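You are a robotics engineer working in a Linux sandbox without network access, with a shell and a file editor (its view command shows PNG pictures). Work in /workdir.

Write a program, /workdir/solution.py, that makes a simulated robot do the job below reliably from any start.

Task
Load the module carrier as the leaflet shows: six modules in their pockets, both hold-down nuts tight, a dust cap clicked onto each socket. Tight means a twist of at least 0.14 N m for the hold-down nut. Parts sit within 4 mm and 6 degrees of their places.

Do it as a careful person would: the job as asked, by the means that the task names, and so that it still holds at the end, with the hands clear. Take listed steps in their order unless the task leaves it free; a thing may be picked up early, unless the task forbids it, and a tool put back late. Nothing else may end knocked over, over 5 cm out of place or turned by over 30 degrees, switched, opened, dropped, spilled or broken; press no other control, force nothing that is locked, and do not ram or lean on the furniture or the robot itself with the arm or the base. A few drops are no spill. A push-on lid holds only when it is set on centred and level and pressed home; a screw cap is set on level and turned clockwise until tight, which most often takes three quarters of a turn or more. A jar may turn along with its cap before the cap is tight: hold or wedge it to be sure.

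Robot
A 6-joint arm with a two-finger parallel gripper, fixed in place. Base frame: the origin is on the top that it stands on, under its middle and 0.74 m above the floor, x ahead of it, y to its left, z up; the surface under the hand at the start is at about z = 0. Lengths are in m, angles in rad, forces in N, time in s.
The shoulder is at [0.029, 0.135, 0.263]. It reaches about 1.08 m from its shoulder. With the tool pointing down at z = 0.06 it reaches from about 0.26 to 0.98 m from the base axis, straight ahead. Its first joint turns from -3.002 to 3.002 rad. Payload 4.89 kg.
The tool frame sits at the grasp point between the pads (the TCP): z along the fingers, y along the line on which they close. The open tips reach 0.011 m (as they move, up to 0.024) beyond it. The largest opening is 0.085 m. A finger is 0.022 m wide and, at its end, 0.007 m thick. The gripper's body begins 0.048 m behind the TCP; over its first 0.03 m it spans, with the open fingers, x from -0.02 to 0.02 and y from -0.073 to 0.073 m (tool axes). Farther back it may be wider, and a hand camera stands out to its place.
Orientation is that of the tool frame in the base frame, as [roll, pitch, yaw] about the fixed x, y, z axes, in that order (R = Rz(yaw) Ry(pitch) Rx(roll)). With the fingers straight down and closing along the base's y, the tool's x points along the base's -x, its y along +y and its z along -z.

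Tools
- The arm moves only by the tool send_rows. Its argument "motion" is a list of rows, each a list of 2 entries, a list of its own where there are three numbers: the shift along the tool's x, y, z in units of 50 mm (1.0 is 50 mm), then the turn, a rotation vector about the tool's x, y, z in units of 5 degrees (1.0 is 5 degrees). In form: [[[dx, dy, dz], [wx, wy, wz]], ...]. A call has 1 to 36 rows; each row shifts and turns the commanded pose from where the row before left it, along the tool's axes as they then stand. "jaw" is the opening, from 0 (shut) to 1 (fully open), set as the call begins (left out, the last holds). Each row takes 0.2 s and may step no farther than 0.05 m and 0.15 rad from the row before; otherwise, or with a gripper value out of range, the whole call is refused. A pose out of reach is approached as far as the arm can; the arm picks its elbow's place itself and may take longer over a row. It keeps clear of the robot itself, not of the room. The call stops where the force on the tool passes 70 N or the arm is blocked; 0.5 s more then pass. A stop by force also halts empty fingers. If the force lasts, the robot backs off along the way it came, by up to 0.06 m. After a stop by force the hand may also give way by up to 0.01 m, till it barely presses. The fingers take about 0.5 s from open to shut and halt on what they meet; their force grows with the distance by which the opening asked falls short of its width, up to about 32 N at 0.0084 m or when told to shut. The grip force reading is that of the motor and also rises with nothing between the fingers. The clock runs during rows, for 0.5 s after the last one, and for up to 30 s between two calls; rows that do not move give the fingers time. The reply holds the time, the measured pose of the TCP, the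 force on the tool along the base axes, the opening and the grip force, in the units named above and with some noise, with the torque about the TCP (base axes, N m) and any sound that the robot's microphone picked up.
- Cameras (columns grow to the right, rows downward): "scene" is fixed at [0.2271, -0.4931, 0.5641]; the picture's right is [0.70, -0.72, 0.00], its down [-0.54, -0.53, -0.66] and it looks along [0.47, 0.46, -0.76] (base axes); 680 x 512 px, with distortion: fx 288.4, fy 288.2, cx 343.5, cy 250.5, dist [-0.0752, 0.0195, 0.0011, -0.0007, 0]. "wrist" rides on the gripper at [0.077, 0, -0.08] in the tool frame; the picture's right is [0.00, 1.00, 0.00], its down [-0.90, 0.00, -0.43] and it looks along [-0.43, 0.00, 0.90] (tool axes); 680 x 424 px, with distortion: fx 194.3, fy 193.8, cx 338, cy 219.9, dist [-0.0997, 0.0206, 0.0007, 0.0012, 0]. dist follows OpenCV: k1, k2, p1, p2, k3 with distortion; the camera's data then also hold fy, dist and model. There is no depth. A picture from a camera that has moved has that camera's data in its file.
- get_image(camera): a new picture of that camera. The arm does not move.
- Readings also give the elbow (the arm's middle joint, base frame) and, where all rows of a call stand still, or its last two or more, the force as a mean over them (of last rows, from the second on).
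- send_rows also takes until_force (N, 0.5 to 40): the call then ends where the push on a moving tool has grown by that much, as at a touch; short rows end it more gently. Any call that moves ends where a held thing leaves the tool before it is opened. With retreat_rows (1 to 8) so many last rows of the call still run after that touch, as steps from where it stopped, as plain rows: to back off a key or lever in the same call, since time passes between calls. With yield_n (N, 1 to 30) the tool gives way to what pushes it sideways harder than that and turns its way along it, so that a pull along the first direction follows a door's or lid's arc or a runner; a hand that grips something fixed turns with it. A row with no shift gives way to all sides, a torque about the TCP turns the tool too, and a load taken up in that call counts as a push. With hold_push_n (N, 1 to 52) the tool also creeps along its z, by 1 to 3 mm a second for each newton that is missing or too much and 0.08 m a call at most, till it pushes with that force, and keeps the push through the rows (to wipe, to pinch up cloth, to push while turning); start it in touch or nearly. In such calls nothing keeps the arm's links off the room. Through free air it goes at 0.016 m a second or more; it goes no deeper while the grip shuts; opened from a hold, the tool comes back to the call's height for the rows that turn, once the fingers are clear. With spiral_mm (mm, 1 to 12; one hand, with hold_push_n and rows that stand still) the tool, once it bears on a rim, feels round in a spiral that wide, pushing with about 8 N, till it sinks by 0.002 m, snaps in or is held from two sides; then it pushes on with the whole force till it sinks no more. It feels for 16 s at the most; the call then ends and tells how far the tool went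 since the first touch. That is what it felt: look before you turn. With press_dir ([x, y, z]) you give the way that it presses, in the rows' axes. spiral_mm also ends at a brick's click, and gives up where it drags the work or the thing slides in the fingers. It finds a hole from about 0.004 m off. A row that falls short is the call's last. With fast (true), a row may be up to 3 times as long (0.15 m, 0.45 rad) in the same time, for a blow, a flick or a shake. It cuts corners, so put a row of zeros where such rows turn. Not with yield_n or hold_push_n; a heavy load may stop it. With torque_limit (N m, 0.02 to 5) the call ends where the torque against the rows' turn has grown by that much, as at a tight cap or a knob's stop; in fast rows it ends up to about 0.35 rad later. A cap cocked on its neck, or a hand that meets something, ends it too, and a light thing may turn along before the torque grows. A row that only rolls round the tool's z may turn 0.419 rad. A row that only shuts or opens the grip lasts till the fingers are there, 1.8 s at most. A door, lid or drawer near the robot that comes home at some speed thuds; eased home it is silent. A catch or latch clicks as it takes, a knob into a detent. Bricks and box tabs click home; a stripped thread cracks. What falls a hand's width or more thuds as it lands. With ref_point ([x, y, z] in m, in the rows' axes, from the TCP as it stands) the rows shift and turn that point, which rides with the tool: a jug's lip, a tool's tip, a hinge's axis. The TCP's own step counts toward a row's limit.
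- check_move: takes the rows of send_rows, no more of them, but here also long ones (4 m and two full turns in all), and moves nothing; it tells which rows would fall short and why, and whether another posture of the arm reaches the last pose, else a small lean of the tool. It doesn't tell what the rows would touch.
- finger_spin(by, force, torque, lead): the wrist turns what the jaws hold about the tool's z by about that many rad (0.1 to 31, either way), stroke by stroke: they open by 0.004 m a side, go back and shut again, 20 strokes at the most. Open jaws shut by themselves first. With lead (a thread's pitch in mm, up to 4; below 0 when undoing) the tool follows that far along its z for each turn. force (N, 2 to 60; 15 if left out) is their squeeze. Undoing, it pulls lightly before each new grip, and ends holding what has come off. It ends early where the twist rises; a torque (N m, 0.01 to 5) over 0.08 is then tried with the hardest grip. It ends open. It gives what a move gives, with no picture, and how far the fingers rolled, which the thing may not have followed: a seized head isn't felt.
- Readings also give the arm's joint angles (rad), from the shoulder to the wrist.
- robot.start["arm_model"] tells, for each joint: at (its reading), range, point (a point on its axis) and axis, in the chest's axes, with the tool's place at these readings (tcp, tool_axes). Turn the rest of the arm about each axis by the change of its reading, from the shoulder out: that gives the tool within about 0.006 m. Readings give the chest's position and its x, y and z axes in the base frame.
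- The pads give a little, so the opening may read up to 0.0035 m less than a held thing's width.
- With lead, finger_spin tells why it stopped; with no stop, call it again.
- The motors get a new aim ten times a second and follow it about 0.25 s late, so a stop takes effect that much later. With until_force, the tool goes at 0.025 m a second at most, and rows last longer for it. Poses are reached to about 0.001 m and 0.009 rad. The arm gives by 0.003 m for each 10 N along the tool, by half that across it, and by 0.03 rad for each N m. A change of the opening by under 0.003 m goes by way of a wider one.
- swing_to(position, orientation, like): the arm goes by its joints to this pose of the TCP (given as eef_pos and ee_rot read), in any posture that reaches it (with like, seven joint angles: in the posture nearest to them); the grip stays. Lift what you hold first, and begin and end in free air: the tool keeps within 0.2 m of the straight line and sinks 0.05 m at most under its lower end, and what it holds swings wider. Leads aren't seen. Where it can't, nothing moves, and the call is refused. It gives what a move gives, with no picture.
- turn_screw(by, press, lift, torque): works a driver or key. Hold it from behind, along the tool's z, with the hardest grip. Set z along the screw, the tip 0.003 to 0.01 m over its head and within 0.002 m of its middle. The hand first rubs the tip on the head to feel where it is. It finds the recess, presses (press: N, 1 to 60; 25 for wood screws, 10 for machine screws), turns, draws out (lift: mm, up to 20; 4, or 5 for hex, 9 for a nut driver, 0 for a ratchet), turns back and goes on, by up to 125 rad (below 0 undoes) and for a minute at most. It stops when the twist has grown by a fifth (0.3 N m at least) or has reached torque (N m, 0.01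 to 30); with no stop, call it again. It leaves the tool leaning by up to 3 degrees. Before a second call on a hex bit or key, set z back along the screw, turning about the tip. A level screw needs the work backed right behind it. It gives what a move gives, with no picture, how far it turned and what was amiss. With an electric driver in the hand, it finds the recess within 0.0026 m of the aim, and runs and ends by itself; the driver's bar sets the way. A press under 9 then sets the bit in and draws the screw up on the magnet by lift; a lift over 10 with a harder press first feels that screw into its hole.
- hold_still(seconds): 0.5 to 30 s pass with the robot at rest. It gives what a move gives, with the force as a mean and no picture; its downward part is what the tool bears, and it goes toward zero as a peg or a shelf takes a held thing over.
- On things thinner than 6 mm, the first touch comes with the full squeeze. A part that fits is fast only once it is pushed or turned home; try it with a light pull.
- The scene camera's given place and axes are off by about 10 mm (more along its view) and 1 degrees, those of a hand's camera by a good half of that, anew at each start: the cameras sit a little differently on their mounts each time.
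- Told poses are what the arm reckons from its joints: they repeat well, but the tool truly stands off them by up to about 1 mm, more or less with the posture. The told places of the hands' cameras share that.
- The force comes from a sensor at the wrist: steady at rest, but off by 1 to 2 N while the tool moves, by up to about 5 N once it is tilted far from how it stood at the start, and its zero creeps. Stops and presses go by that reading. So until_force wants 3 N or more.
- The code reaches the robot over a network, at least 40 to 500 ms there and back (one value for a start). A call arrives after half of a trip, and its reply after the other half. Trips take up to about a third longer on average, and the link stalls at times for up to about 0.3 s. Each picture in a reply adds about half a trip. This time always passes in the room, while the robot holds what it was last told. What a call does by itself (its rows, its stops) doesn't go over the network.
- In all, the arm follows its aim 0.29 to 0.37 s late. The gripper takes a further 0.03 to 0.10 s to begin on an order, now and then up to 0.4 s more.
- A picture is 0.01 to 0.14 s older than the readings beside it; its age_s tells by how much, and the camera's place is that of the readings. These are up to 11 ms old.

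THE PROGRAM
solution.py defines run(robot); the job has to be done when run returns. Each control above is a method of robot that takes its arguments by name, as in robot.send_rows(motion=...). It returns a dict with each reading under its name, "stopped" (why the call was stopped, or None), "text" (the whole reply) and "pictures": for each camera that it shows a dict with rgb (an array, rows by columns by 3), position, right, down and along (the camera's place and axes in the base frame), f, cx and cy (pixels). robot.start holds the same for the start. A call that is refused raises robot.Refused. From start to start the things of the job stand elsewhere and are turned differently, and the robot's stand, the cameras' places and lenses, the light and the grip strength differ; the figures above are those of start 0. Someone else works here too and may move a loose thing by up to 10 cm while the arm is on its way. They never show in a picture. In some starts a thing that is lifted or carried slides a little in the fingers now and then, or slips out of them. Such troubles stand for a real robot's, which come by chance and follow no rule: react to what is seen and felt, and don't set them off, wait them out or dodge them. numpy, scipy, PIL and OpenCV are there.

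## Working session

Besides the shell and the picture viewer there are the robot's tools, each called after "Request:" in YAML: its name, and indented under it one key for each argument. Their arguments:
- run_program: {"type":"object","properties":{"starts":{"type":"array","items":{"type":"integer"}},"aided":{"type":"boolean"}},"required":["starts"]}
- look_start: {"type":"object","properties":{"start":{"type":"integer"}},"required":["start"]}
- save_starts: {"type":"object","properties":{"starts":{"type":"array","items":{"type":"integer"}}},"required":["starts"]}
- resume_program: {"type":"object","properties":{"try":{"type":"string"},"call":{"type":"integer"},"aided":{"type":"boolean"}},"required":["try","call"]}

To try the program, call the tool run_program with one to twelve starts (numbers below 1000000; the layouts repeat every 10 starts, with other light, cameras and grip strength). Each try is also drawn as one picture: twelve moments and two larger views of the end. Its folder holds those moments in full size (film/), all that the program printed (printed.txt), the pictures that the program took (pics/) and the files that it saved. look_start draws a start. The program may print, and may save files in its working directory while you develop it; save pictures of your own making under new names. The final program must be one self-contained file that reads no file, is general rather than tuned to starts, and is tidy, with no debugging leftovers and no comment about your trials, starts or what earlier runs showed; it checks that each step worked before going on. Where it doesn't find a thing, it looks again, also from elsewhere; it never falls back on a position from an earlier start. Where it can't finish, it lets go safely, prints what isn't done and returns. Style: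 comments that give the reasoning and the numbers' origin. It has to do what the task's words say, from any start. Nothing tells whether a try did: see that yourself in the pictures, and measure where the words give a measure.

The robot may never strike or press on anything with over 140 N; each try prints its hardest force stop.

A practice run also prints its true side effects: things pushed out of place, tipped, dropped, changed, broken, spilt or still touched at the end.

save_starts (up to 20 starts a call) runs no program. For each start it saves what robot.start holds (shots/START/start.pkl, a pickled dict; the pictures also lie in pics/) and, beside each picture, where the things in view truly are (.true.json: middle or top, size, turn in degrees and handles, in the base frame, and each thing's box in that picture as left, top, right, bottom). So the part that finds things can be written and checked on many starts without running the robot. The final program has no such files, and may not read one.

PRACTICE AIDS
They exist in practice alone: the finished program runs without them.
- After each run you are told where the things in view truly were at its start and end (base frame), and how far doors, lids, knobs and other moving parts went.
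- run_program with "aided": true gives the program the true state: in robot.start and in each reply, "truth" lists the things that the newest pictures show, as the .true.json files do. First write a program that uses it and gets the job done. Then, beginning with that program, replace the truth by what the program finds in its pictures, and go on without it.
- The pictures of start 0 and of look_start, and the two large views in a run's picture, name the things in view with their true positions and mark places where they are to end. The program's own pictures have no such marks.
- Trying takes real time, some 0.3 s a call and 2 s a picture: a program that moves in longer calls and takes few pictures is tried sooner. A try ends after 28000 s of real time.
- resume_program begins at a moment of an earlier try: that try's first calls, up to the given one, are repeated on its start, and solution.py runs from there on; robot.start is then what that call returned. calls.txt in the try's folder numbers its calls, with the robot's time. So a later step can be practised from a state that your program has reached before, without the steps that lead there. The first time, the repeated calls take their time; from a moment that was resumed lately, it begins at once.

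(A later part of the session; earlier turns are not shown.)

```bash
cd /workdir && cat src/p3_vision.py
```

```text
# ------------------------------------------------------------------ vision

class View:
    """One picture with its camera; mount_error corrects the told pose."""

    def __init__(self, picture, opening=None, mount_error=np.zeros(6)):
        axes = np.array([picture[k] for k in ("right", "down", "along")]).T
        self.told = frame(Rotation.from_matrix(axes).as_matrix(), picture["position"])
        self.focal = np.array([picture["f"], picture.get("fy", picture["f"])])
        self.centre = np.array([picture["cx"], picture["cy"]])
        self.dist = np.array(picture.get("dist", np.zeros(5)))
        self.tool = self.told @ inv(MOUNT)
        self.screens = STAND + ([] if opening is None else placed(hand_solids(opening), self.tool))
        self.correct(mount_error)
        # Most of any picture is grey table, wall or floor. Scaling that to a
        # neutral 150 takes out the camera's brightness and colour cast.
        rgb = picture["rgb"].astype(np.float32)
        sample = rgb[::4, ::4].reshape(-1, 3)
        shade = sample.mean(1)
        white = np.median(sample[shade > 0.6 * np.percentile(shade, 90)], 0)
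        self.rgb = cv2.GaussianBlur(rgb * (150 / white), (0, 0), 0.6)

    def correct(self, mount_error):
        self.pose = self.told @ nudge(mount_error)
        self.eye = self.pose[:3, 3]

    def project(self, points):
        """Pixels of points; far off the picture for those beside or behind it."""
        p = (points - self.eye) @ self.pose[:3, :3]
        depth = np.maximum(p[..., 2], 1e-6)
        x, y = np.clip(p[..., 0] / depth, -4, 4), np.clip(p[..., 1] / depth, -4, 4)
        k1, k2, p1, p2, k3 = self.dist
        r2 = x * x + y * y
        gain = 1 + r2 * (k1 + r2 * (k2 + r2 * k3))
        bent = np.stack([x * gain + 2 * p1 * x * y + p2 * (r2 + 2 * x * x),
                         y * gain + 2 * p2 * x * y + p1 * (r2 + 2 * y * y)], -1)
        return np.where((p[..., 2:] > 0.01) & (r2 < 8)[..., None],
                        bent * self.focal + self.centre, -1e3)

    def shows(self, points, screens=(), grow=1 * MM):
        pixels = self.project(points)
        inside = ((pixels > 4) & (pixels < np.array(self.rgb.shape[1::-1]) - 5)).all(-1)
        return inside & ~hidden(self.screens + list(screens), self.eye, points, grow)

    def colours(self, pixels):
        pixels = pixels.astype(np.float32)
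        return cv2.remap(self.rgb, pixels[..., 0], pixels[..., 1], cv2.INTER_LINEAR)

    def from_above(self, corner, shape, step, z, screens=()):
        """The level plane at height z as a map (x by y), and where it is seen."""
        cells = np.stack(np.indices(shape), -1) * step + corner
        points = np.dstack([cells, np.full(shape, z)])
        return self.colours(self.project(points)), self.shows(points, screens, 3 * MM)


def find_edges(view, model, pose, reach, screens=()):
    """Look for the model's edges within reach pixels of where pose puts them.

    Gives the samples that should show, the pixel found for each, the edge's
    normal in the picture, and a weight that is zero where none was found.
    """
    eye = apply(inv(pose), view.eye)
    sight = unit(eye - model.point)
    front, wall = (sight * model.face).sum(1), (sight * model.side).sum(1)
    beyond = model.point + (model.face + model.side) * 0.4 * MM
    outline = ~model.mark & (front * wall < 0) & ~hidden(model.solids, eye, beyond, upto=9)
    # Light comes from above, so at a crease the upper face is the brighter.
    upper = (model.face - model.side) @ pose[2, :3]
    crease = ~model.mark & (front > 0.2) & (wall > 0.2) & (np.abs(upper) > 0.5)
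    marked = model.mark & (front > 0.15) & np.select(
        [model.wall > 0, model.wall < 0], [wall > 0.15, wall < 0], True)
    inward = np.where(outline[:, None], -model.face - model.side, -model.side)
    inward = np.where((crease & (upper < 0))[:, None], -model.face, inward)
    mix = np.where(outline[:, None], model.colour, model.mix)
    points = apply(pose, model.point)
    use = np.flatnonzero((outline | crease | marked) & view.shows(points, screens)
                         & ~hidden(model.solids, eye, model.point, -0.4 * MM))
    if not len(use):
        return use, np.zeros((0, 2)), np.zeros((0, 2)), np.zeros(0)

    pixels = view.project(points[use])

    def in_picture(direction):
        return view.project(points[use] + direction[use] @ pose[:3, :3].T * 1e-4) - pixels

    tangent = unit(in_picture(np.cross(model.face, model.side)))
    normal = tangent[:, ::-1] * (1, -1)
    normal *= np.sign((normal * in_picture(inward)).sum(1))[:, None]
    steps = np.arange(-reach - 1, reach + 1.01, 0.25)
    line = pixels[:, None] + normal[:, None] * steps[:, None]
    strip = sum(view.colours(line + tangent[:, None] * k) for k in (-1.2, 0, 1.2)) / 3
    profile = np.einsum("nkc,nc->nk", strip, mix[use])
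    slope, steps = profile[:, 4:] - profile[:, :-4], steps[2:-2]
    best = np.argmax(slope * np.exp(-0.5 * (steps / (1.2 * reach)) ** 2), 1)
    best = np.clip(best, 2, len(steps) - 3)
    before, peak, after = (slope[np.arange(len(use)), best + k] for k in (-2, 0, 2))
    fine = 0.25 * (before - after) / np.minimum(before - 2 * peak + after, -1e-6)
    found = pixels + normal * (steps[best] + np.clip(fine, -0.5, 0.5))[:, None]
    # Grain gives slopes of about one grey level a pixel.
    clear = (peak > 2) & (peak > 0.97 * np.maximum(before, after))
    return use, found, normal, clear * np.minimum(peak / 8, 1)


# How far a pose may be from its guess: shifts and turns in the thing's axes.
LYING = np.array([20 * MM, 20 * MM, 0.05 * MM, 0.001, 0.001, 0.3])
FREE = np.array([8 * MM, 8 * MM, 8 * MM, 0.2, 0.2, 0.2])


def fit(view, model, guess, spread=LYING, screens=(), doubt=5 * MM):
    """Refine a pose on the edges. Also gives the share of them that agree."""
    pose = guess
    widest = max(3, doubt * view.focal[0] / np.linalg.norm(view.eye - guess[:3, 3]))
    for reach in (widest, widest, 0.4 * widest + 1.8, 3, 2, 2):
        use, found, normal, weight = find_edges(view, model, pose, reach, screens)
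        if (weight > 0).sum() < 12:
            return guess, 0.0
        local = model.point[use]
        for _ in range(4):
            points = apply(pose, local)
            pixels = view.project(points)
            miss = ((found - pixels) * normal).sum(1)
            slope = np.stack([((view.project(points + axis * 1e-5) - pixels) * normal).sum(1)
                              for axis in pose[:3, :3].T], 1) / 1e-5
            jacobian = np.c_[slope, np.cross(local, slope)]
            trust = weight / (1 + (miss / (reach / 4)) ** 2) / 0.7 ** 2
            matrix = jacobian.T @ (jacobian * trust[:, None]) + np.diag(spread ** -2)
            pull = jacobian.T @ (miss * trust) - offset(guess, pose) / spread ** 2
            pose = pose @ nudge(np.linalg.solve(matrix, pull))
    return pose, float(((np.abs(miss) < 0.8) & (weight > 0)).sum() / max(len(use), 30))


def best_fit(view, model, guesses, spread=LYING, screens=(), doubt=5 * MM):
    """A fit holds only within some 5 mm close up, so it is begun from several
    guesses, the likeliest first, until one agrees well."""
    best = guesses[0], 0.0
    for guess in guesses:
        pose, score = fit(view, model, guess, spread, screens, doubt)
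        if score > best[1] + 0.02:
            best = pose, score
        if best[1] > 0.75:
            break
    return best


def calibrate(views, carrier, screens):
    """The hand camera's mount error and the carrier's pose, from views of the
    carrier with the hand turned and shifted."""
    def unpack(x):
        for view in views:
            view.correct(x[:6])
        return carrier @ flat(*x[6:])

    # The task gives the mount's error as about 6 mm and half a degree.
    spread = np.array([6 * MM] * 3 + [0.01] * 3 + [0.03, 0.03, 0.2])
    x = np.zeros(9)
    for reach in (14, 12, 10, 7, 5, 3, 2, 2):
        pose = unpack(x)
        edges = [find_edges(view, CARRIER, pose, reach, screens) for view in views]

        def misses(x):
            points = apply(unpack(x), CARRIER.point)
            return np.concatenate([((found - view.project(points[use])) * normal).sum(1) * weight
                                   for view, (use, found, normal, weight) in zip(views, edges)]
                                  + [x / spread * reach / 4])

        x = least_squares(misses, x, loss="cauchy", f_scale=reach / 5, x_scale=spread,
                          max_nfev=10).x
    return x[:6], unpack(x)


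def correlate(view, looks, spots, yaws, step, screens=(), blur=0.6):
    """How well the looks match at each spot (x, y) and yaw: their normalised
    correlation, lessened where only a part of the thing would show."""
    points, colours, mixes = looks
    margin = np.hypot(points[:, 0], points[:, 1]).max() + 2 * step
    corner = spots.min(0) - margin
    shape = tuple(np.ceil((spots.max(0) + margin - corner) / step).astype(int))
    heights, layer = np.unique(points[:, 2].round(4), return_inverse=True)
    maps = []
    for z in heights:
        rgb, seen = view.from_above(corner, shape, step, z, screens)
        smooth = cv2.GaussianBlur(np.minimum(rgb, 190) @ mixes, (0, 0), blur)
        maps.append(np.dstack([smooth, (smooth ** 2).sum(-1), np.ones(shape)]) * seen[..., None])
    maps = np.array(maps, np.float32).reshape(-1, 5)
    wanted = colours @ mixes
    sums = np.c_[wanted, (wanted ** 2).sum(1), np.ones(len(points))].astype(np.float32).T
    base = np.round((spots - corner) / step).astype(int) @ (shape[1], 1)
    scores = np.zeros((len(spots), len(yaws)))
    for k, yaw in enumerate(yaws):
        cells = np.round(apply(flat(0, 0, yaw), points)[:, :2] / step).astype(int)
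        index = cells @ (shape[1], 1) + layer * shape[0] * shape[1]
        s = sums @ maps.take(base[:, None] + index, 0)  # sums of products, looks by map
        count = np.maximum(s[:, 4, 4], 1)
        mean_map, mean_looks = s[:, 4, :3] / count[:, None], s[:, :3, 4] / count[:, None]
        both = np.trace(s[:, :3, :3], axis1=1, axis2=2) / count - (mean_map * mean_looks).sum(1)
        # The small floors keep plain areas from matching by their grain.
        var_map = s[:, 4, 3] / count - (mean_map ** 2).sum(1) + 100
        var_looks = s[:, 3, 4] / count - (mean_looks ** 2).sum(1) + 0.005
        scores[:, k] = both / np.sqrt(var_map * var_looks) * np.sqrt(count / len(points))
    return scores


def grid(centre, half, step):
    n = round(half / step)
    return np.array(list(itertools.product(range(-n, n + 1), repeat=2))) * step + centre


def best_match(views, looks, spots, yaws, step, screens=()):
    """The pose at which the looks match best over all views, and its score."""
    scores = sum(np.maximum(correlate(view, looks, spots, yaws, step, screens), 0) ** 3
                 for view in views)
    i, k = np.unravel_index(scores.argmax(), scores.shape)
    return flat(*spots[i], yaws[k]), scores[i, k] ** (1 / 3)


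def find_near(views, looks, guess):
    yaws = yaw_of(guess) + np.arange(-6, 7) * 1.5 * DEG
    return best_match(views, looks, grid(guess[:2, 3], 0.04, 0.005), yaws, 0.005)


def find_large(views, looks, centre, radius):
    """Search a disc of the table for the carrier or the leaflet."""
    spots = grid(centre, radius, 0.02)
    spots = spots[(np.linalg.norm(spots - centre, axis=1) < radius)
                  & (np.linalg.norm(spots, axis=1) > 0.25)]
    pose, _ = best_match(views, looks, spots, np.arange(48) * 7.5 * DEG, 0.02)
    return find_near(views, looks, pose)


def find_modules(view, centre, half, screens=()):
    """Rough poses of what may be modules, face up within half of centre."""
    step = 4 * MM
    n = round(half / step)
    corner = np.array(centre) - n * step
    rgb, seen = view.from_above(corner, (2 * n + 1, 2 * n + 1), step, 12 * MM, screens)
    # Only spots with fine detail all round them are worth a closer test.
    shade = rgb @ GREY.astype(np.float32)
    detail = np.abs(shade - cv2.GaussianBlur(shade, (0, 0), 2.5)) > 0.04 * shade + 1
    busy = cv2.blur((detail & seen).astype(np.float32), (15, 15)) > 0.3
    spots = np.argwhere(busy[::2, ::2]) * 2 * step + corner
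    if not len(spots):
        return []
    yaws = np.arange(36) * 10 * DEG
    scores = correlate(view, MODULE_LOOKS, spots, yaws, step, screens, 1.0)
    found = []
    while scores.max() > 0.42 and len(found) < 12:
        i, k = np.unravel_index(scores.argmax(), scores.shape)
        scores[np.linalg.norm(spots - spots[i], axis=1) < 0.05] = 0
        found.append(best_match([view], MODULE_LOOKS, grid(spots[i], 8 * MM, 2 * MM),
                                yaws[k] + np.arange(-4, 5) * 2.5 * DEG, 2 * MM, screens))
    return [pose for pose, score in found if score > 0.42]


def coloured(rgb, model):
    """Where a picture has the strong red of a cap or the yellow of a nut."""
    r, g, b = np.moveaxis(rgb, -1, 0)
    if model is CAP:
        return (r - g > 0.27 * r + 6) & (g - b < 0.15 * r + 2)
    return (g - b > 0.28 * r + 6) & (g > 0.7 * r) & (g < 1.05 * r)


def find_coloured(view, model, centre, half, screens=()):
    """Rough poses of caps or nuts within half of centre, by colour and size."""
    step = 2 * MM
    n = round(half / step)
    corner = np.array(centre) - n * step
    rgb, seen = view.from_above(corner, (2 * n + 1, 2 * n + 1), step, 9 * MM, screens)
    count, labels = cv2.connectedComponents((coloured(rgb, model) & seen).astype(np.uint8))
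    footprint = 4 * model.solids[0].half[0] * model.solids[0].half[1]
    found = []
    for label in np.flatnonzero(np.bincount(labels.ravel()) * step ** 2 > 0.4 * footprint)[1:]:
        cells = np.argwhere(labels == label) * step + corner
        sizes, axes = np.linalg.eigh(np.cov(cells.T))
        if sizes[1] < 0.035 ** 2:
            found.append(flat(*cells.mean(0), np.arctan2(axes[1, 1], axes[0, 1])))
    return found


def candidates(view, model, centre, half, screens=()):
    if model is MODULE:
        return find_modules(view, centre, half, screens)
    return find_coloured(view, model, centre, half, screens)
```

```bash
cd /workdir && cat src/p4_arm.py src/p5_grips.py
```

```text
# --------------------------------------------------------------------- arm

# Link lengths, from the arm_model that the robot tells.
SHOULDER = np.array([0.06, 0, 0.263])
UPPER_ARM, FOREARM, WRIST_SIDE, WRIST_LINK, HAND_LENGTH = 0.425, 0.392, 0.134, 0.1, 0.242
FULL_OPENING = 0.085
STILL = [[0, 0, 0], [0, 0, 0]]


def stance(pose):
    """A tool pose as (first joint, radius, height, wrist pitch, swing, roll).

    Straight lines in these terms sweep round the base and never take the
    last joint through its dead zone.
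    """
    x, _, z, tcp = pose[:3].T
    wrist = tcp - HAND_LENGTH * z - SHOULDER
    first = np.arctan2(wrist[1], wrist[0]) - np.arcsin(min(WRIST_SIDE / np.hypot(*wrist[:2]), 1))
    out = np.array([np.cos(first), np.sin(first), 0])
    side = np.cross(EZ, out)
    link = unit(np.cross(z, side))
    return np.array([first, (tcp - SHOULDER) @ out, tcp[2], np.arctan2(-link[2], link @ out),
                     np.arccos(z @ side), np.arctan2(-x @ np.cross(z, link), -x @ link)])


class Postures:
    """The arm at a list of stances: tool poses, joint angles and link balls."""

    def __init__(self, stances):
        first, radius, height, pitch, swing, roll = np.array(stances).T[..., None]
        out = np.cos(first) * EX + np.sin(first) * EY
        side = np.cross(EZ, out)
        link = out * np.cos(pitch) - EZ * np.sin(pitch)
        z = np.cross(side, link) * np.sin(swing) + side * np.cos(swing)
        x = -link * np.cos(roll) - np.cross(z, link) * np.sin(roll)
        tcp = (SHOULDER * (1, 1, 0) + out * radius + EZ * height
               + side * (WRIST_SIDE + HAND_LENGTH * np.cos(swing)))
        self.tools = np.tile(np.eye(4), (len(tcp), 1, 1))
        self.tools[:, :3] = np.stack([x, np.cross(z, x), z, tcp], -1)

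        wrist = tcp - HAND_LENGTH * z
        end = wrist - WRIST_LINK * link - WRIST_SIDE * side
        ahead, up = ((end - SHOULDER) * out).sum(1, keepdims=True), end[:, 2:] - SHOULDER[2]
        bend = np.arccos(np.clip((ahead ** 2 + up ** 2 - UPPER_ARM ** 2 - FOREARM ** 2)
                                 / (2 * UPPER_ARM * FOREARM), -1, 1))
        lean = np.arctan2(ahead, up) - np.arctan2(FOREARM * np.sin(bend),
                                                  UPPER_ARM + FOREARM * np.cos(bend))
        elbow = SHOULDER + UPPER_ARM * (out * np.sin(lean) + EZ * np.cos(lean))
        self.joints = np.hstack([first, lean, bend, lean + bend - pitch, swing, roll])

        def tube(a, b, radius, count):
            return [np.c_[a + (b - a) * s, np.full(len(tcp), radius)]
                    for s in np.linspace(0, 1, count)]

        self.inner = np.stack(tube(SHOULDER + 0 * side, SHOULDER + 0.14 * side, 0.062, 3)
                              + tube(SHOULDER + 0.138 * side, elbow + 0.138 * side, 0.058, 8), 1)
        self.fore = np.stack(tube(elbow, elbow, 0.062, 1) + tube(elbow, end, 0.042, 9), 1)
        self.outer = np.stack(tube(end, end + WRIST_SIDE * side, 0.045, 3)
                              + tube(wrist - 0.015 * z, wrist + 0.1 * z, 0.045, 3), 1)


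# Joint limits, drawn in from the told ranges: the upper arm leans back no
# farther than the stand reaches, the elbow stays off full stretch, and it
# folds only so far that the wrist clears the upper arm (found by check_move).
JOINTS_LOW = np.array([-2.9, -0.3, 0.22, -1.05, 0.35, -3.02])
JOINTS_HIGH = np.array([2.9, 1.9, 2.785, 4.65, 2.8, 3.02])
# The loaded carrier is the highest of the low things; travel stays above it.
LOW_THINGS = Solid((-2000, -2000, -100), (2000, 2000, 52))
TABLE = Solid((-2000, -2000, -100), (2000, 2000, 0))
TRAVEL_MARGIN = 12 * MM


def hand_balls(opening, load=()):
    """Balls (x, y, z, radius) in the tool frame that cover palm, camera,
    fingers and the points of a load."""
    w, tip = opening / 2 / MM, tip_reach(opening) / MM
    balls = [(0, 0, -72, 28), (0, 0, -108, 39), (85, 0, -92, 25), (50, 0, -118, 15),
             (-55, 0, -115, 25)]
    for s in (1, -1):
        balls += [(x, s * (w + 3.7), tip - 3.7 - back, 3.7)
                  for x in (-7.3, 0, 7.3) for back in (0, 8, 16, 24, 32)]
        balls += [(0, s * (w + 8), tip - 14, 7), (0, s * (w + 8), tip - 26, 7),
                  (0, s * (w + 12), tip - 48, 16), (0, s * (44 + w / 4), -64, 18)]
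    return np.array([*(np.array(balls) * MM), *((*point, 0) for point in load)])


def gaps(stances, balls, tall, low):
    """Room to spare at each stance, below zero where there is none. Gives three
    tables: for the joints, for the robot's own body, and for each other solid."""
    arm = Postures(stances)
    centres = balls[:, :3] @ arm.tools[:, :3, :3].transpose(0, 2, 1) + arm.tools[:, None, :3, 3]
    hand = np.dstack([centres, np.tile(balls[:, 3], (len(centres), 1))])
    moving = np.hstack([hand, arm.outer, arm.fore])
    links = np.hstack([arm.inner, arm.fore])

    def gap(solid, these):
        return (solid.distance(these[..., :3]) - these[..., 3]).min(1)

    between = (np.linalg.norm(hand[:, :, None, :3] - links[:, None, :, :3], axis=-1)
               - hand[:, :, None, 3] - links[:, None, :, 3])
    body = [between.min((1, 2)) - 12 * MM, gap(POLE, links)] + [gap(s, moving) for s in STAND]
    # Tall things are known only to a centimetre or so.
    others = [gap(s, moving) - 15 * MM for s in tall] + [gap(s, hand) for s in low]
    joints = np.minimum(arm.joints - JOINTS_LOW, JOINTS_HIGH - arm.joints)
    return joints, np.array(body).T, np.array(others).T


def fits(poses, balls, tall, low):
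    joints, body, others = gaps([stance(pose) for pose in poses], balls, tall, low)
    return joints.min() > 0 and body.min() > 3 * MM and others.min() > 0.4 * MM


def routes(start, goal):
    """Ways between two stances by way of a height and a radius, short and low ones first."""
    found = [[start, goal]]
    for height in (0, 0.1, 0.13, 0.17, 0.24, 0.33):
        up, down = (np.r_[c[:2], max(c[2], height), c[3:]] for c in (start, goal))
        found.append([start, up, down, goal])
        for radius in (0.3, 0.42, 0.56, 0.72):
            sweep = [np.r_[c[0], radius, c[2:]] for c in (up, down)]
            found += [[start, *before, *sweep, *after, goal]
                      for before in ([], [up]) for after in ([], [down])]
    weights = np.array([0.6, 1, 2, 0.25, 0.25, 0.1])
    return sorted(found, key=lambda way: np.linalg.norm(np.diff(way, axis=0) * weights, axis=1).sum())


def strides(poses):
    """Lengths and angles of the steps between poses."""
    cosines = (np.einsum("nij,nij->n", poses[1:, :3, :3], poses[:-1, :3, :3]) - 1) / 2
    return (np.linalg.norm(np.diff(poses[:, :3, 3], axis=0), axis=1),
            np.arccos(np.clip(cosines, -1, 1)))


def stepped(way, step=0.036, angle=0.13):
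    """Stances along a way, a row apart. Each corner comes twice, so that the
    lagging arm does not cut it."""
    stances = [way[0]]
    for a, b in zip(way, way[1:]):
        lengths, angles = strides(Postures(np.linspace(a, b, 21)).tools)
        count = int(np.ceil(20 * max(lengths.max() / step, angles.max() / angle) - 1e-3))
        if count:
            stances += [*np.linspace(a, b, count + 1)[1:], b]
    return np.array(stances)


class Arm:
    """Turns poses into rows and keeps the newest readings."""

    def __init__(self, robot):
        self.robot = robot
        self.read(robot.start)

    def read(self, reply):
        self.tool = frame(Rotation.from_euler("xyz", reply["ee_rot"]).as_matrix(), reply["eef_pos"])
        self.opening = float(np.clip(reply["opening"], 0, FULL_OPENING))
        return reply

    def rows(self, poses):
        steps = [offset(a, b) for a, b in zip([self.tool, *poses], poses)]
        return [[(s[:3] / 0.05).tolist(), (s[3:] / (5 * DEG)).tolist()] for s in steps]

    def send(self, rows, opening=None, **options):
        if opening is not None:
            options["jaw"] = min(opening / FULL_OPENING, 1.0)
        for first in range(0, len(rows), 36):
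            reply = self.read(self.robot.send_rows(motion=rows[first:first + 36], **options))
            if reply["stopped"]:
                break
        return reply

    def line(self, goal, step, start=None):
        """Poses on the straight way to goal."""
        start = self.tool if start is None else start
        whole = offset(start, goal)
        count = int(max(np.linalg.norm(whole[:3]) / step, np.linalg.norm(whole[3:]) / 0.08)) + 1
        return [start @ nudge(whole * (k + 1) / count) for k in range(count)]

    def near(self, goal, length, angle):
        miss = offset(self.tool, goal)
        return np.linalg.norm(miss[:3]) < length and np.linalg.norm(miss[3:]) < angle

    def follow(self, poses, opening=None):
        """A free move; the still rows let the arm settle before the next picture."""
        reply = self.send(self.rows(poses) + [STILL] * 2, opening)
        if reply["stopped"] or not self.near(poses[-1], 6 * MM, 0.04):
            raise Trouble(f"a move ended early ({reply['stopped']})")

    def move(self, goal, step=0.025):
        self.follow(self.line(goal, step))

    def feel(self, goal, force):
        """Go slowly toward goal until something pushes back; tells if it did."""
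        reply = self.send(self.rows(self.line(goal, 4 * MM)), until_force=force)
        return bool(reply["stopped"]), reply

    def jaws(self, opening):
        self.send([STILL], opening)

    def allows(self, stances):
        """Whether the robot's own guard against meeting itself lets a way pass."""
        picks = np.unique(np.linspace(1, len(stances) - 1, 36).round().astype(int))
        poses = Postures(stances[picks]).tools
        return "would fall short" not in self.robot.check_move(motion=self.rows(poses))

    def reaches(self, pose, balls):
        """Close to the robot's body its guard has the last word on a pose."""
        goal = stance(pose)
        if gaps([goal], balls, [], [TABLE])[1].min() > 30 * MM:
            return True
        start = stance(self.tool)
        middle = [np.array([c[0], 0.55, 0.25, 0, np.pi / 2, c[5]]) for c in (start, goal)]
        return self.allows(stepped([start, *middle, stance(pose @ shift(0, 0, -0.1)), goal]))

    def travel(self, goal, tall, low, load=(), opening=None):
        """Go to a pose by the best way that is clear."""
        balls = np.vstack([hand_balls(self.opening, load), hand_balls(opening or self.opening)])
        ends = np.array([self.tool[:3, 3], goal[:3, 3]])
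        low = [solid for solid in low if solid.distance(ends).min() < 0.2] + [TABLE, LOW_THINGS]
        for way in routes(stance(self.tool), stance(goal)):
            stances = stepped(way, 0.018, 0.13)
            joints, body, others = gaps(stances, balls, tall, low)
            lengths, angles = strides(Postures(stances).tools)
            gone = np.r_[0, np.cumsum(lengths + 0.08 * angles)]
            # No gap may be tighter on the way than at its ends; from under
            # the travel height the way must climb by at least 3 in 10.
            table = np.hstack([body, others])
            need = np.tile(np.minimum(table[0], table[-1]), (len(table), 1))
            need[:, -1] = np.minimum(table[0, -1] + 0.3 * gone, table[-1, -1] + 0.3 * (gone[-1] - gone))
            if ((table < np.minimum(need, TRAVEL_MARGIN) - 1 * MM).any()
                    or (joints < np.minimum(np.minimum(joints[0], joints[-1]), 0) - 0.01).any()):
                continue
            stances = stepped(way)
            if len(stances) > 1 and (body.min() > 30 * MM or self.allows(stances)):
                return self.follow(Postures(stances[1:]).tools, opening)
        raise Trouble("no clear way to the next pose")


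# ------------------------------------------------------------------- grips

DOWN = turn(EX * np.pi)
FINGER_PLAY = 12 * MM  # the jaws open this much wider than the part
APPROACH = shift(0, 0, -0.07)  # from here the part fills the middle of the picture
UPRIGHT = 31 * DEG  # a part goes into its place only in a grip that leans less
LEANS = np.array([0, 8, -8, 15, -15, 22, -22, 30, -30, 38, 45, 52, 60]) * DEG


class Grip:
    """A pinch on two opposite faces of a part; tool is the hand in the part's frame.

    The hand may lean about the line on which it closes (above zero: camera
    on top). The fingers' lowest corner stays at the height floor, and moves
    from the side of the face to its middle as the lean nears 45 degrees.
    """

    def __init__(self, middle, floor, heading, width, lean, cost):
        corner = np.copysign(11 * MM, -lean)
        self.tool = (flat(*middle, heading, floor) @ shift(corner * np.cos(2 * lean), 0, 0) @ DOWN
                     @ turn(EY * lean) @ shift(-corner, 0, -tip_reach(width)))
        self.width, self.lean = width, lean
        self.cost = cost + abs(lean) / (10 * DEG) * (1 if lean > 0 else 1.2)


def grips(middle, floor, faces):
    return [Grip(middle, floor * MM, heading * DEG, width * MM, lean, cost)
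            for heading, width, cost in faces for lean in LEANS]


# A module is held by its socket, with the tips above the components: best by
# the socket's ends, with the camera over the board. A cap is held by its ends
# or sides, and a nut by its hub, above the flange.
GRIPS = {
    MODULE: grips(SOCKET[:2, 3], 17.5, [(-90, 46, 0), (90, 46, 3), (0, 16, 3.5), (180, 16, 4)]),
    CAP: grips((0, 0), 1.5, [(90, 51.6, 0), (-90, 51.6, 0), (0, 21.6, 1.5), (180, 21.6, 1.5)]),
    NUT: grips((0, 0), 6.5, [(heading, 27, 0) for heading in range(0, 360, 30)])}
# Turns about the upright that leave a part the same.
SAME = {MODULE: [np.eye(4)], CAP: [np.eye(4), turn(EZ * np.pi)],
        NUT: [turn(EZ * k * 30 * DEG) for k in range(12)]}
# The least sag in the fingers that a picture tells reliably.
SAG = {MODULE: 1 * DEG, CAP: 4 * DEG, NUT: 3 * DEG}
```

```bash
cd /workdir && cat src/p6_scene.py
```

```text
# ------------------------------------------------------- what is where

FOUND = 0.42  # true things agree on half of their edges or more, false ones on under a third


class Part:
    def __init__(self, model, pose):
        self.model, self.pose = model, pose


class Place:
    """Where a part belongs. seat is its pose there in the carrier's frame, or
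    for a cap in that of the module under it; mouth is how far above the seat
    the part first meets the rim."""

    def __init__(self, name, model, seat, mouth, under=None):
        self.name, self.model, self.seat, self.mouth, self.under = name, model, seat, mouth, under
        self.filled = False

    def pose(self, carrier):
        return (self.under.pose(carrier) if self.under else carrier) @ self.seat


def round_about(pose, length, angle=0.0):
    """A pose and its neighbours on the table, as guesses for a fit."""
    return [pose @ flat(x * length, y * length, k * angle)
            for k in ((0, 1, -1) if angle else (0,))
            for x, y in itertools.product((0, 1, -1), repeat=2)]


def in_line(view, a, b):
    """How far part b's middle is from the line of sight through that of a."""
    a, b = (apply(part.pose, 11 * MM * EZ) - view.eye for part in (a, b))
    return np.linalg.norm(np.cross(unit(a), b))


class Scene:
    """Finds the things of the job and keeps track of them."""

    def __init__(self, robot, arm):
        self.robot, self.arm = robot, arm
        self.mount_error = np.zeros(6)
        self.carrier = None
        self.leaflet = []
        # Until the leaflet is found it could stand anywhere, 0.265 m high.
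        self.tall = [Solid((-2000, -2000, 0), (2000, 2000, 265))]
        self.places, self.loose = [], []
        self.table = []  # spots that are known to be on the table

    def loaded(self, but=None):
        return [Part(place.model, place.pose(self.carrier))
                for place in self.places if place.filled and place is not but]

    def screens(self, but=None):
        return self.leaflet + [solid for part in self.loaded(but)
                               for solid in placed(part.model.solids, part.pose)]

    def low(self, near=None, but=None):
        """Solids of the carrier and the parts; loose ones with 2 mm to spare."""
        if self.carrier is None:
            return []
        solids = placed(CARRIER.solids, self.carrier)
        for parts, grow in ((self.loaded(), 0), (self.loose, 2)):
            solids += [solid for part in parts if part is not but
                       for solid in placed(part.model.solids, part.pose, grow)]
        return [s for s in solids if near is None or s.distance(near[:3, 3]) < 0.2]

    def picture(self):
        view = View(self.robot.get_image(camera="wrist")["pictures"]["wrist"],
                    self.arm.opening, self.mount_error)
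        self.arm.tool = view.tool  # moves then start from the very pose that was measured from
        return view

    def overview(self):
        return View(self.robot.get_image(camera="scene")["pictures"]["scene"])

    def look_at(self, spot, distance, roll=None):
        """A picture of a spot (x, y) from a clear pose, with the wrist rolled about so."""
        roll = stance(self.arm.tool)[5] if roll is None else roll
        balls, aim = hand_balls(FULL_OPENING), np.r_[spot, 0.01]
        options = []
        for lean, heading in itertools.product((0, 20, 40, 55, -20), range(0, 360, 20)):
            pose = (flat(*spot, heading * DEG, 0.01) @ DOWN @ turn(EY * lean * DEG)
                    @ shift(0, 0, -distance))
            options.append((abs(lean) / 15 + abs(stance(pose)[5] - roll), pose))
        for _, pose in sorted(options, key=lambda option: option[0]):
            if (fits([pose], balls, self.tall, [LOW_THINGS])
                    and not hidden(STAND + self.leaflet, apply(pose, MOUNT[:3, 3]), aim)
                    and self.arm.reaches(pose, balls)):
                self.arm.travel(pose, self.tall, self.low(), opening=FULL_OPENING)
                return self.picture()
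        raise Trouble("no clear pose to look from")

    def find_carrier(self):
        """The first, rough find. Gives the pictures that were used."""
        arm = self.arm
        arm.move(shift(0, 0, max(0, 0.31 - arm.tool[2, 3])) @ arm.tool)
        home = stance(arm.tool)
        for sweep, roll in ((0, 0), (0.4, 1.5), (-0.4, -1.5), (0, 2.8)):
            if roll:
                arm.travel(Postures([np.r_[home[0] + sweep, home[1:5], roll]]).tools[0], self.tall, [])
            views = [self.overview(), self.picture()]
            guess, _ = find_large(views, CARRIER_LOOKS, (0.15, 0), 0.85)
            try:
                views.append(self.look_at(guess[:2, 3], 0.3))
            except Trouble:
                continue
            guess, _ = find_near(views[-1:], CARRIER_LOOKS, guess)
            self.carrier, score = best_fit(views[-1], CARRIER, round_about(guess, 6 * MM), FREE)
            if score > FOUND:
                self.carrier = level(self.carrier)
                return views
        self.carrier = None
        raise Trouble("the carrier was not found")

    def find_leaflet(self, views):
        """The leaflet stands near the carrier; look round until two searches agree."""
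        roll, before = stance(self.arm.tool)[5], None
        for turns in (1, 0.5, 1.5, 0.25):
            views.append(self.look_at(self.carrier[:2, 3], 0.3, wrap(roll + turns * np.pi)))
            pose, score = find_large(views, LEAFLET_LOOKS, self.carrier[:2, 3], 0.55)
            if score > 0.55 or (score > 0.3 and before is not None and apart(before, pose) < 0.04):
                return pose
            before = pose
        raise Trouble("the leaflet was not found")

    def stand_leaflet(self, pose):
        self.leaflet = placed(LEAFLET_SOLIDS, pose)
        self.tall = self.leaflet + [WALL.at(pose)]

    def calibrate(self):
        """Four views of the carrier, a quarter turn apart, show how the camera really sits."""
        for _ in range(3):
            views = [self.look_at(self.carrier[:2, 3], 0.16, roll) for roll in (-2.3, -0.8, 0.8, 2.3)]
            steps = [offset(self.carrier, find_near([view], CARRIER_LOOKS, self.carrier)[0])
                     for view in views]
            self.mount_error, carrier = calibrate(views, self.carrier @ nudge(np.mean(steps, 0)),
                                                  self.leaflet)
            checks = [fit(view, CARRIER, carrier, screens=self.leaflet) for view in views]
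            if all(score > 0.55 and apart(pose, carrier) < 1 * MM for pose, score in checks):
                self.carrier = carrier
                return views
            # Most likely the carrier was moved between the pictures.
            self.mount_error = np.zeros(6)
            self.carrier, _ = find_large(views[-1:], CARRIER_LOOKS, self.carrier[:2, 3], 0.15)
        raise Trouble("the hand camera could not be calibrated")

    def get_bearings(self):
        views = self.find_carrier()
        leaflet = self.find_leaflet(views)
        self.stand_leaflet(leaflet)
        views = views[2:] + self.calibrate()
        for view in views:
            view.correct(self.mount_error)
        closer, score = find_near(views, LEAFLET_LOOKS, leaflet)
        self.stand_leaflet(closer if score > 0.35 else leaflet)

        # The leaflet fills the far row first, or the left one as seen by its reader.
        if np.cos(yaw_of(self.carrier) - yaw_of(leaflet) - 45 * DEG) < 0:
            self.carrier = self.carrier @ turn(EZ * np.pi)
        pockets = [Place(f"module {k + 1}", MODULE, pose, CARRIER_TOP - POCKET_FLOOR)
                   for k, pose in enumerate(POCKETS)]
        self.places = (
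            pockets
            + [Place(f"nut {k + 1}", NUT, stud @ shift(0, 0, NUT_START), STUD_TOP - CARRIER_TOP - NUT_START)
               for k, stud in enumerate(STUDS)]
            + [Place(f"cap {k + 1}", CAP, CAP_SEAT, 8 * MM, pocket) for k, pocket in enumerate(pockets)])
        self.table = list(apply(self.carrier, CARRIER.hull)[:, :2])
        for view in views[-4:]:
            self.notice(view, self.carrier[:2, 3], 0.45)

    def measure(self, view, model, guess):
        """Fit a loose part: flat on the table, or else lying on something."""
        pose, score = best_fit(view, model, round_about(guess, 4 * MM)[:5], screens=self.leaflet)
        if model is NUT:
            pose = shift(*pose[:3, 3])
        return level(pose), score

    def detect(self, view, centre, half):
        found = []
        for model in (MODULE, NUT, CAP):
            for guess in candidates(view, model, centre, half, self.leaflet):
                known = [part for part in found + self.loaded() if part.model is model]
                if all(in_line(view, Part(model, guess), part) > 0.6 * model.radius for part in known):
                    pose, score = self.measure(view, model, guess)
                    if score > FOUND:
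                        found.append(Part(model, pose))
        return found

    def plain(self, view, spots):
        """Which spots (x, y) the view shows near and steeply enough to find a part there."""
        points = np.c_[np.reshape(spots, (-1, 2)), np.full(np.size(spots) // 2, 0.01)]
        corners = points[:, None] + np.c_[grid((0, 0), 0.035, 0.035), np.zeros(9)]
        distance = np.linalg.norm(points - view.eye, axis=1)
        return view.shows(corners, self.leaflet).all(1) & (distance < min(0.5, 1.7 * view.eye[2]))

    def notice(self, view, centre, half):
        """Bring the list of loose parts up to date with a hand picture."""
        fresh = [part for part in self.detect(view, centre, half + 0.05)
                 if np.linalg.norm(part.pose[:3, 3] - view.eye) < 0.6]
        self.table += [part.pose[:2, 3] for part in fresh]
        self.loose = fresh + [
            old for old in self.loose
            if all(apart(old.pose, new.pose) > old.model.radius for new in fresh if new.model is old.model)
            and not (np.abs(old.pose[:2, 3] - centre).max() < half and self.plain(view, old.pose[:2, 3])[0])]

    def lacking(self):
        """The kinds of part of which fewer are known than are still needed."""
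        return [model for model in (MODULE, NUT, CAP)
                if sum(part.model is model for part in self.loose)
                < sum(place.model is model and not place.filled for place in self.places)]

    def survey(self):
        """Look where the scene camera hints at parts, then at the rest of the
        table round the carrier, until all parts are known."""
        if not self.lacking():
            return
        middle = self.carrier[:2, 3]
        hints = [part for part in self.detect(self.overview(), middle, 0.75)
                 if all(apart(part.pose, other.pose) > 0.04 for other in self.loose)]
        cells = sorted(grid(middle, 0.6, 0.06), key=lambda cell: np.linalg.norm(cell - middle))
        cells = [cell for cell in cells if np.linalg.norm(cell - middle) < 0.6 and all(
            solid.distance(np.r_[cell, 0.05]) > 0.02 for solid in STAND + self.tall)]
        spots = np.array([part.pose[:2, 3] for part in hints] + cells)
        while self.lacking() and len(spots):
            # The hand stays within 0.45 m of the carrier, well off the side walls.
            aim = middle + (spots[0] - middle) * min(1, 0.45 / (np.linalg.norm(spots[0] - middle) + MM))
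            spots = spots[1:]
            try:
                view = self.look_at(aim, 0.22)
            except Trouble:
                continue
            self.notice(view, aim, 0.4)
            spots = spots[~self.plain(view, spots)]

    def track_carrier(self, view, screens):
        """The carrier is loose, so it is measured anew for each part."""
        pose, score = best_fit(view, CARRIER, round_about(self.carrier, 6 * MM), screens=screens)
        if score < FOUND:
            raise Trouble("the carrier is not where it was")
        self.carrier = level(pose)

    def aim(self, view, place, screens):
        """The pose of a place, measured in this picture."""
        self.track_carrier(view, self.screens() + screens)
        if place.under:
            pose, score = best_fit(view, MODULE, round_about(place.under.pose(self.carrier), 2 * MM),
                                   screens=self.screens(but=place.under) + screens)
            if score < FOUND:
                raise Trouble(f"{place.under.name} does not show")
            place.under.seat = inv(self.carrier) @ pose
        return place.pose(self.carrier)
```

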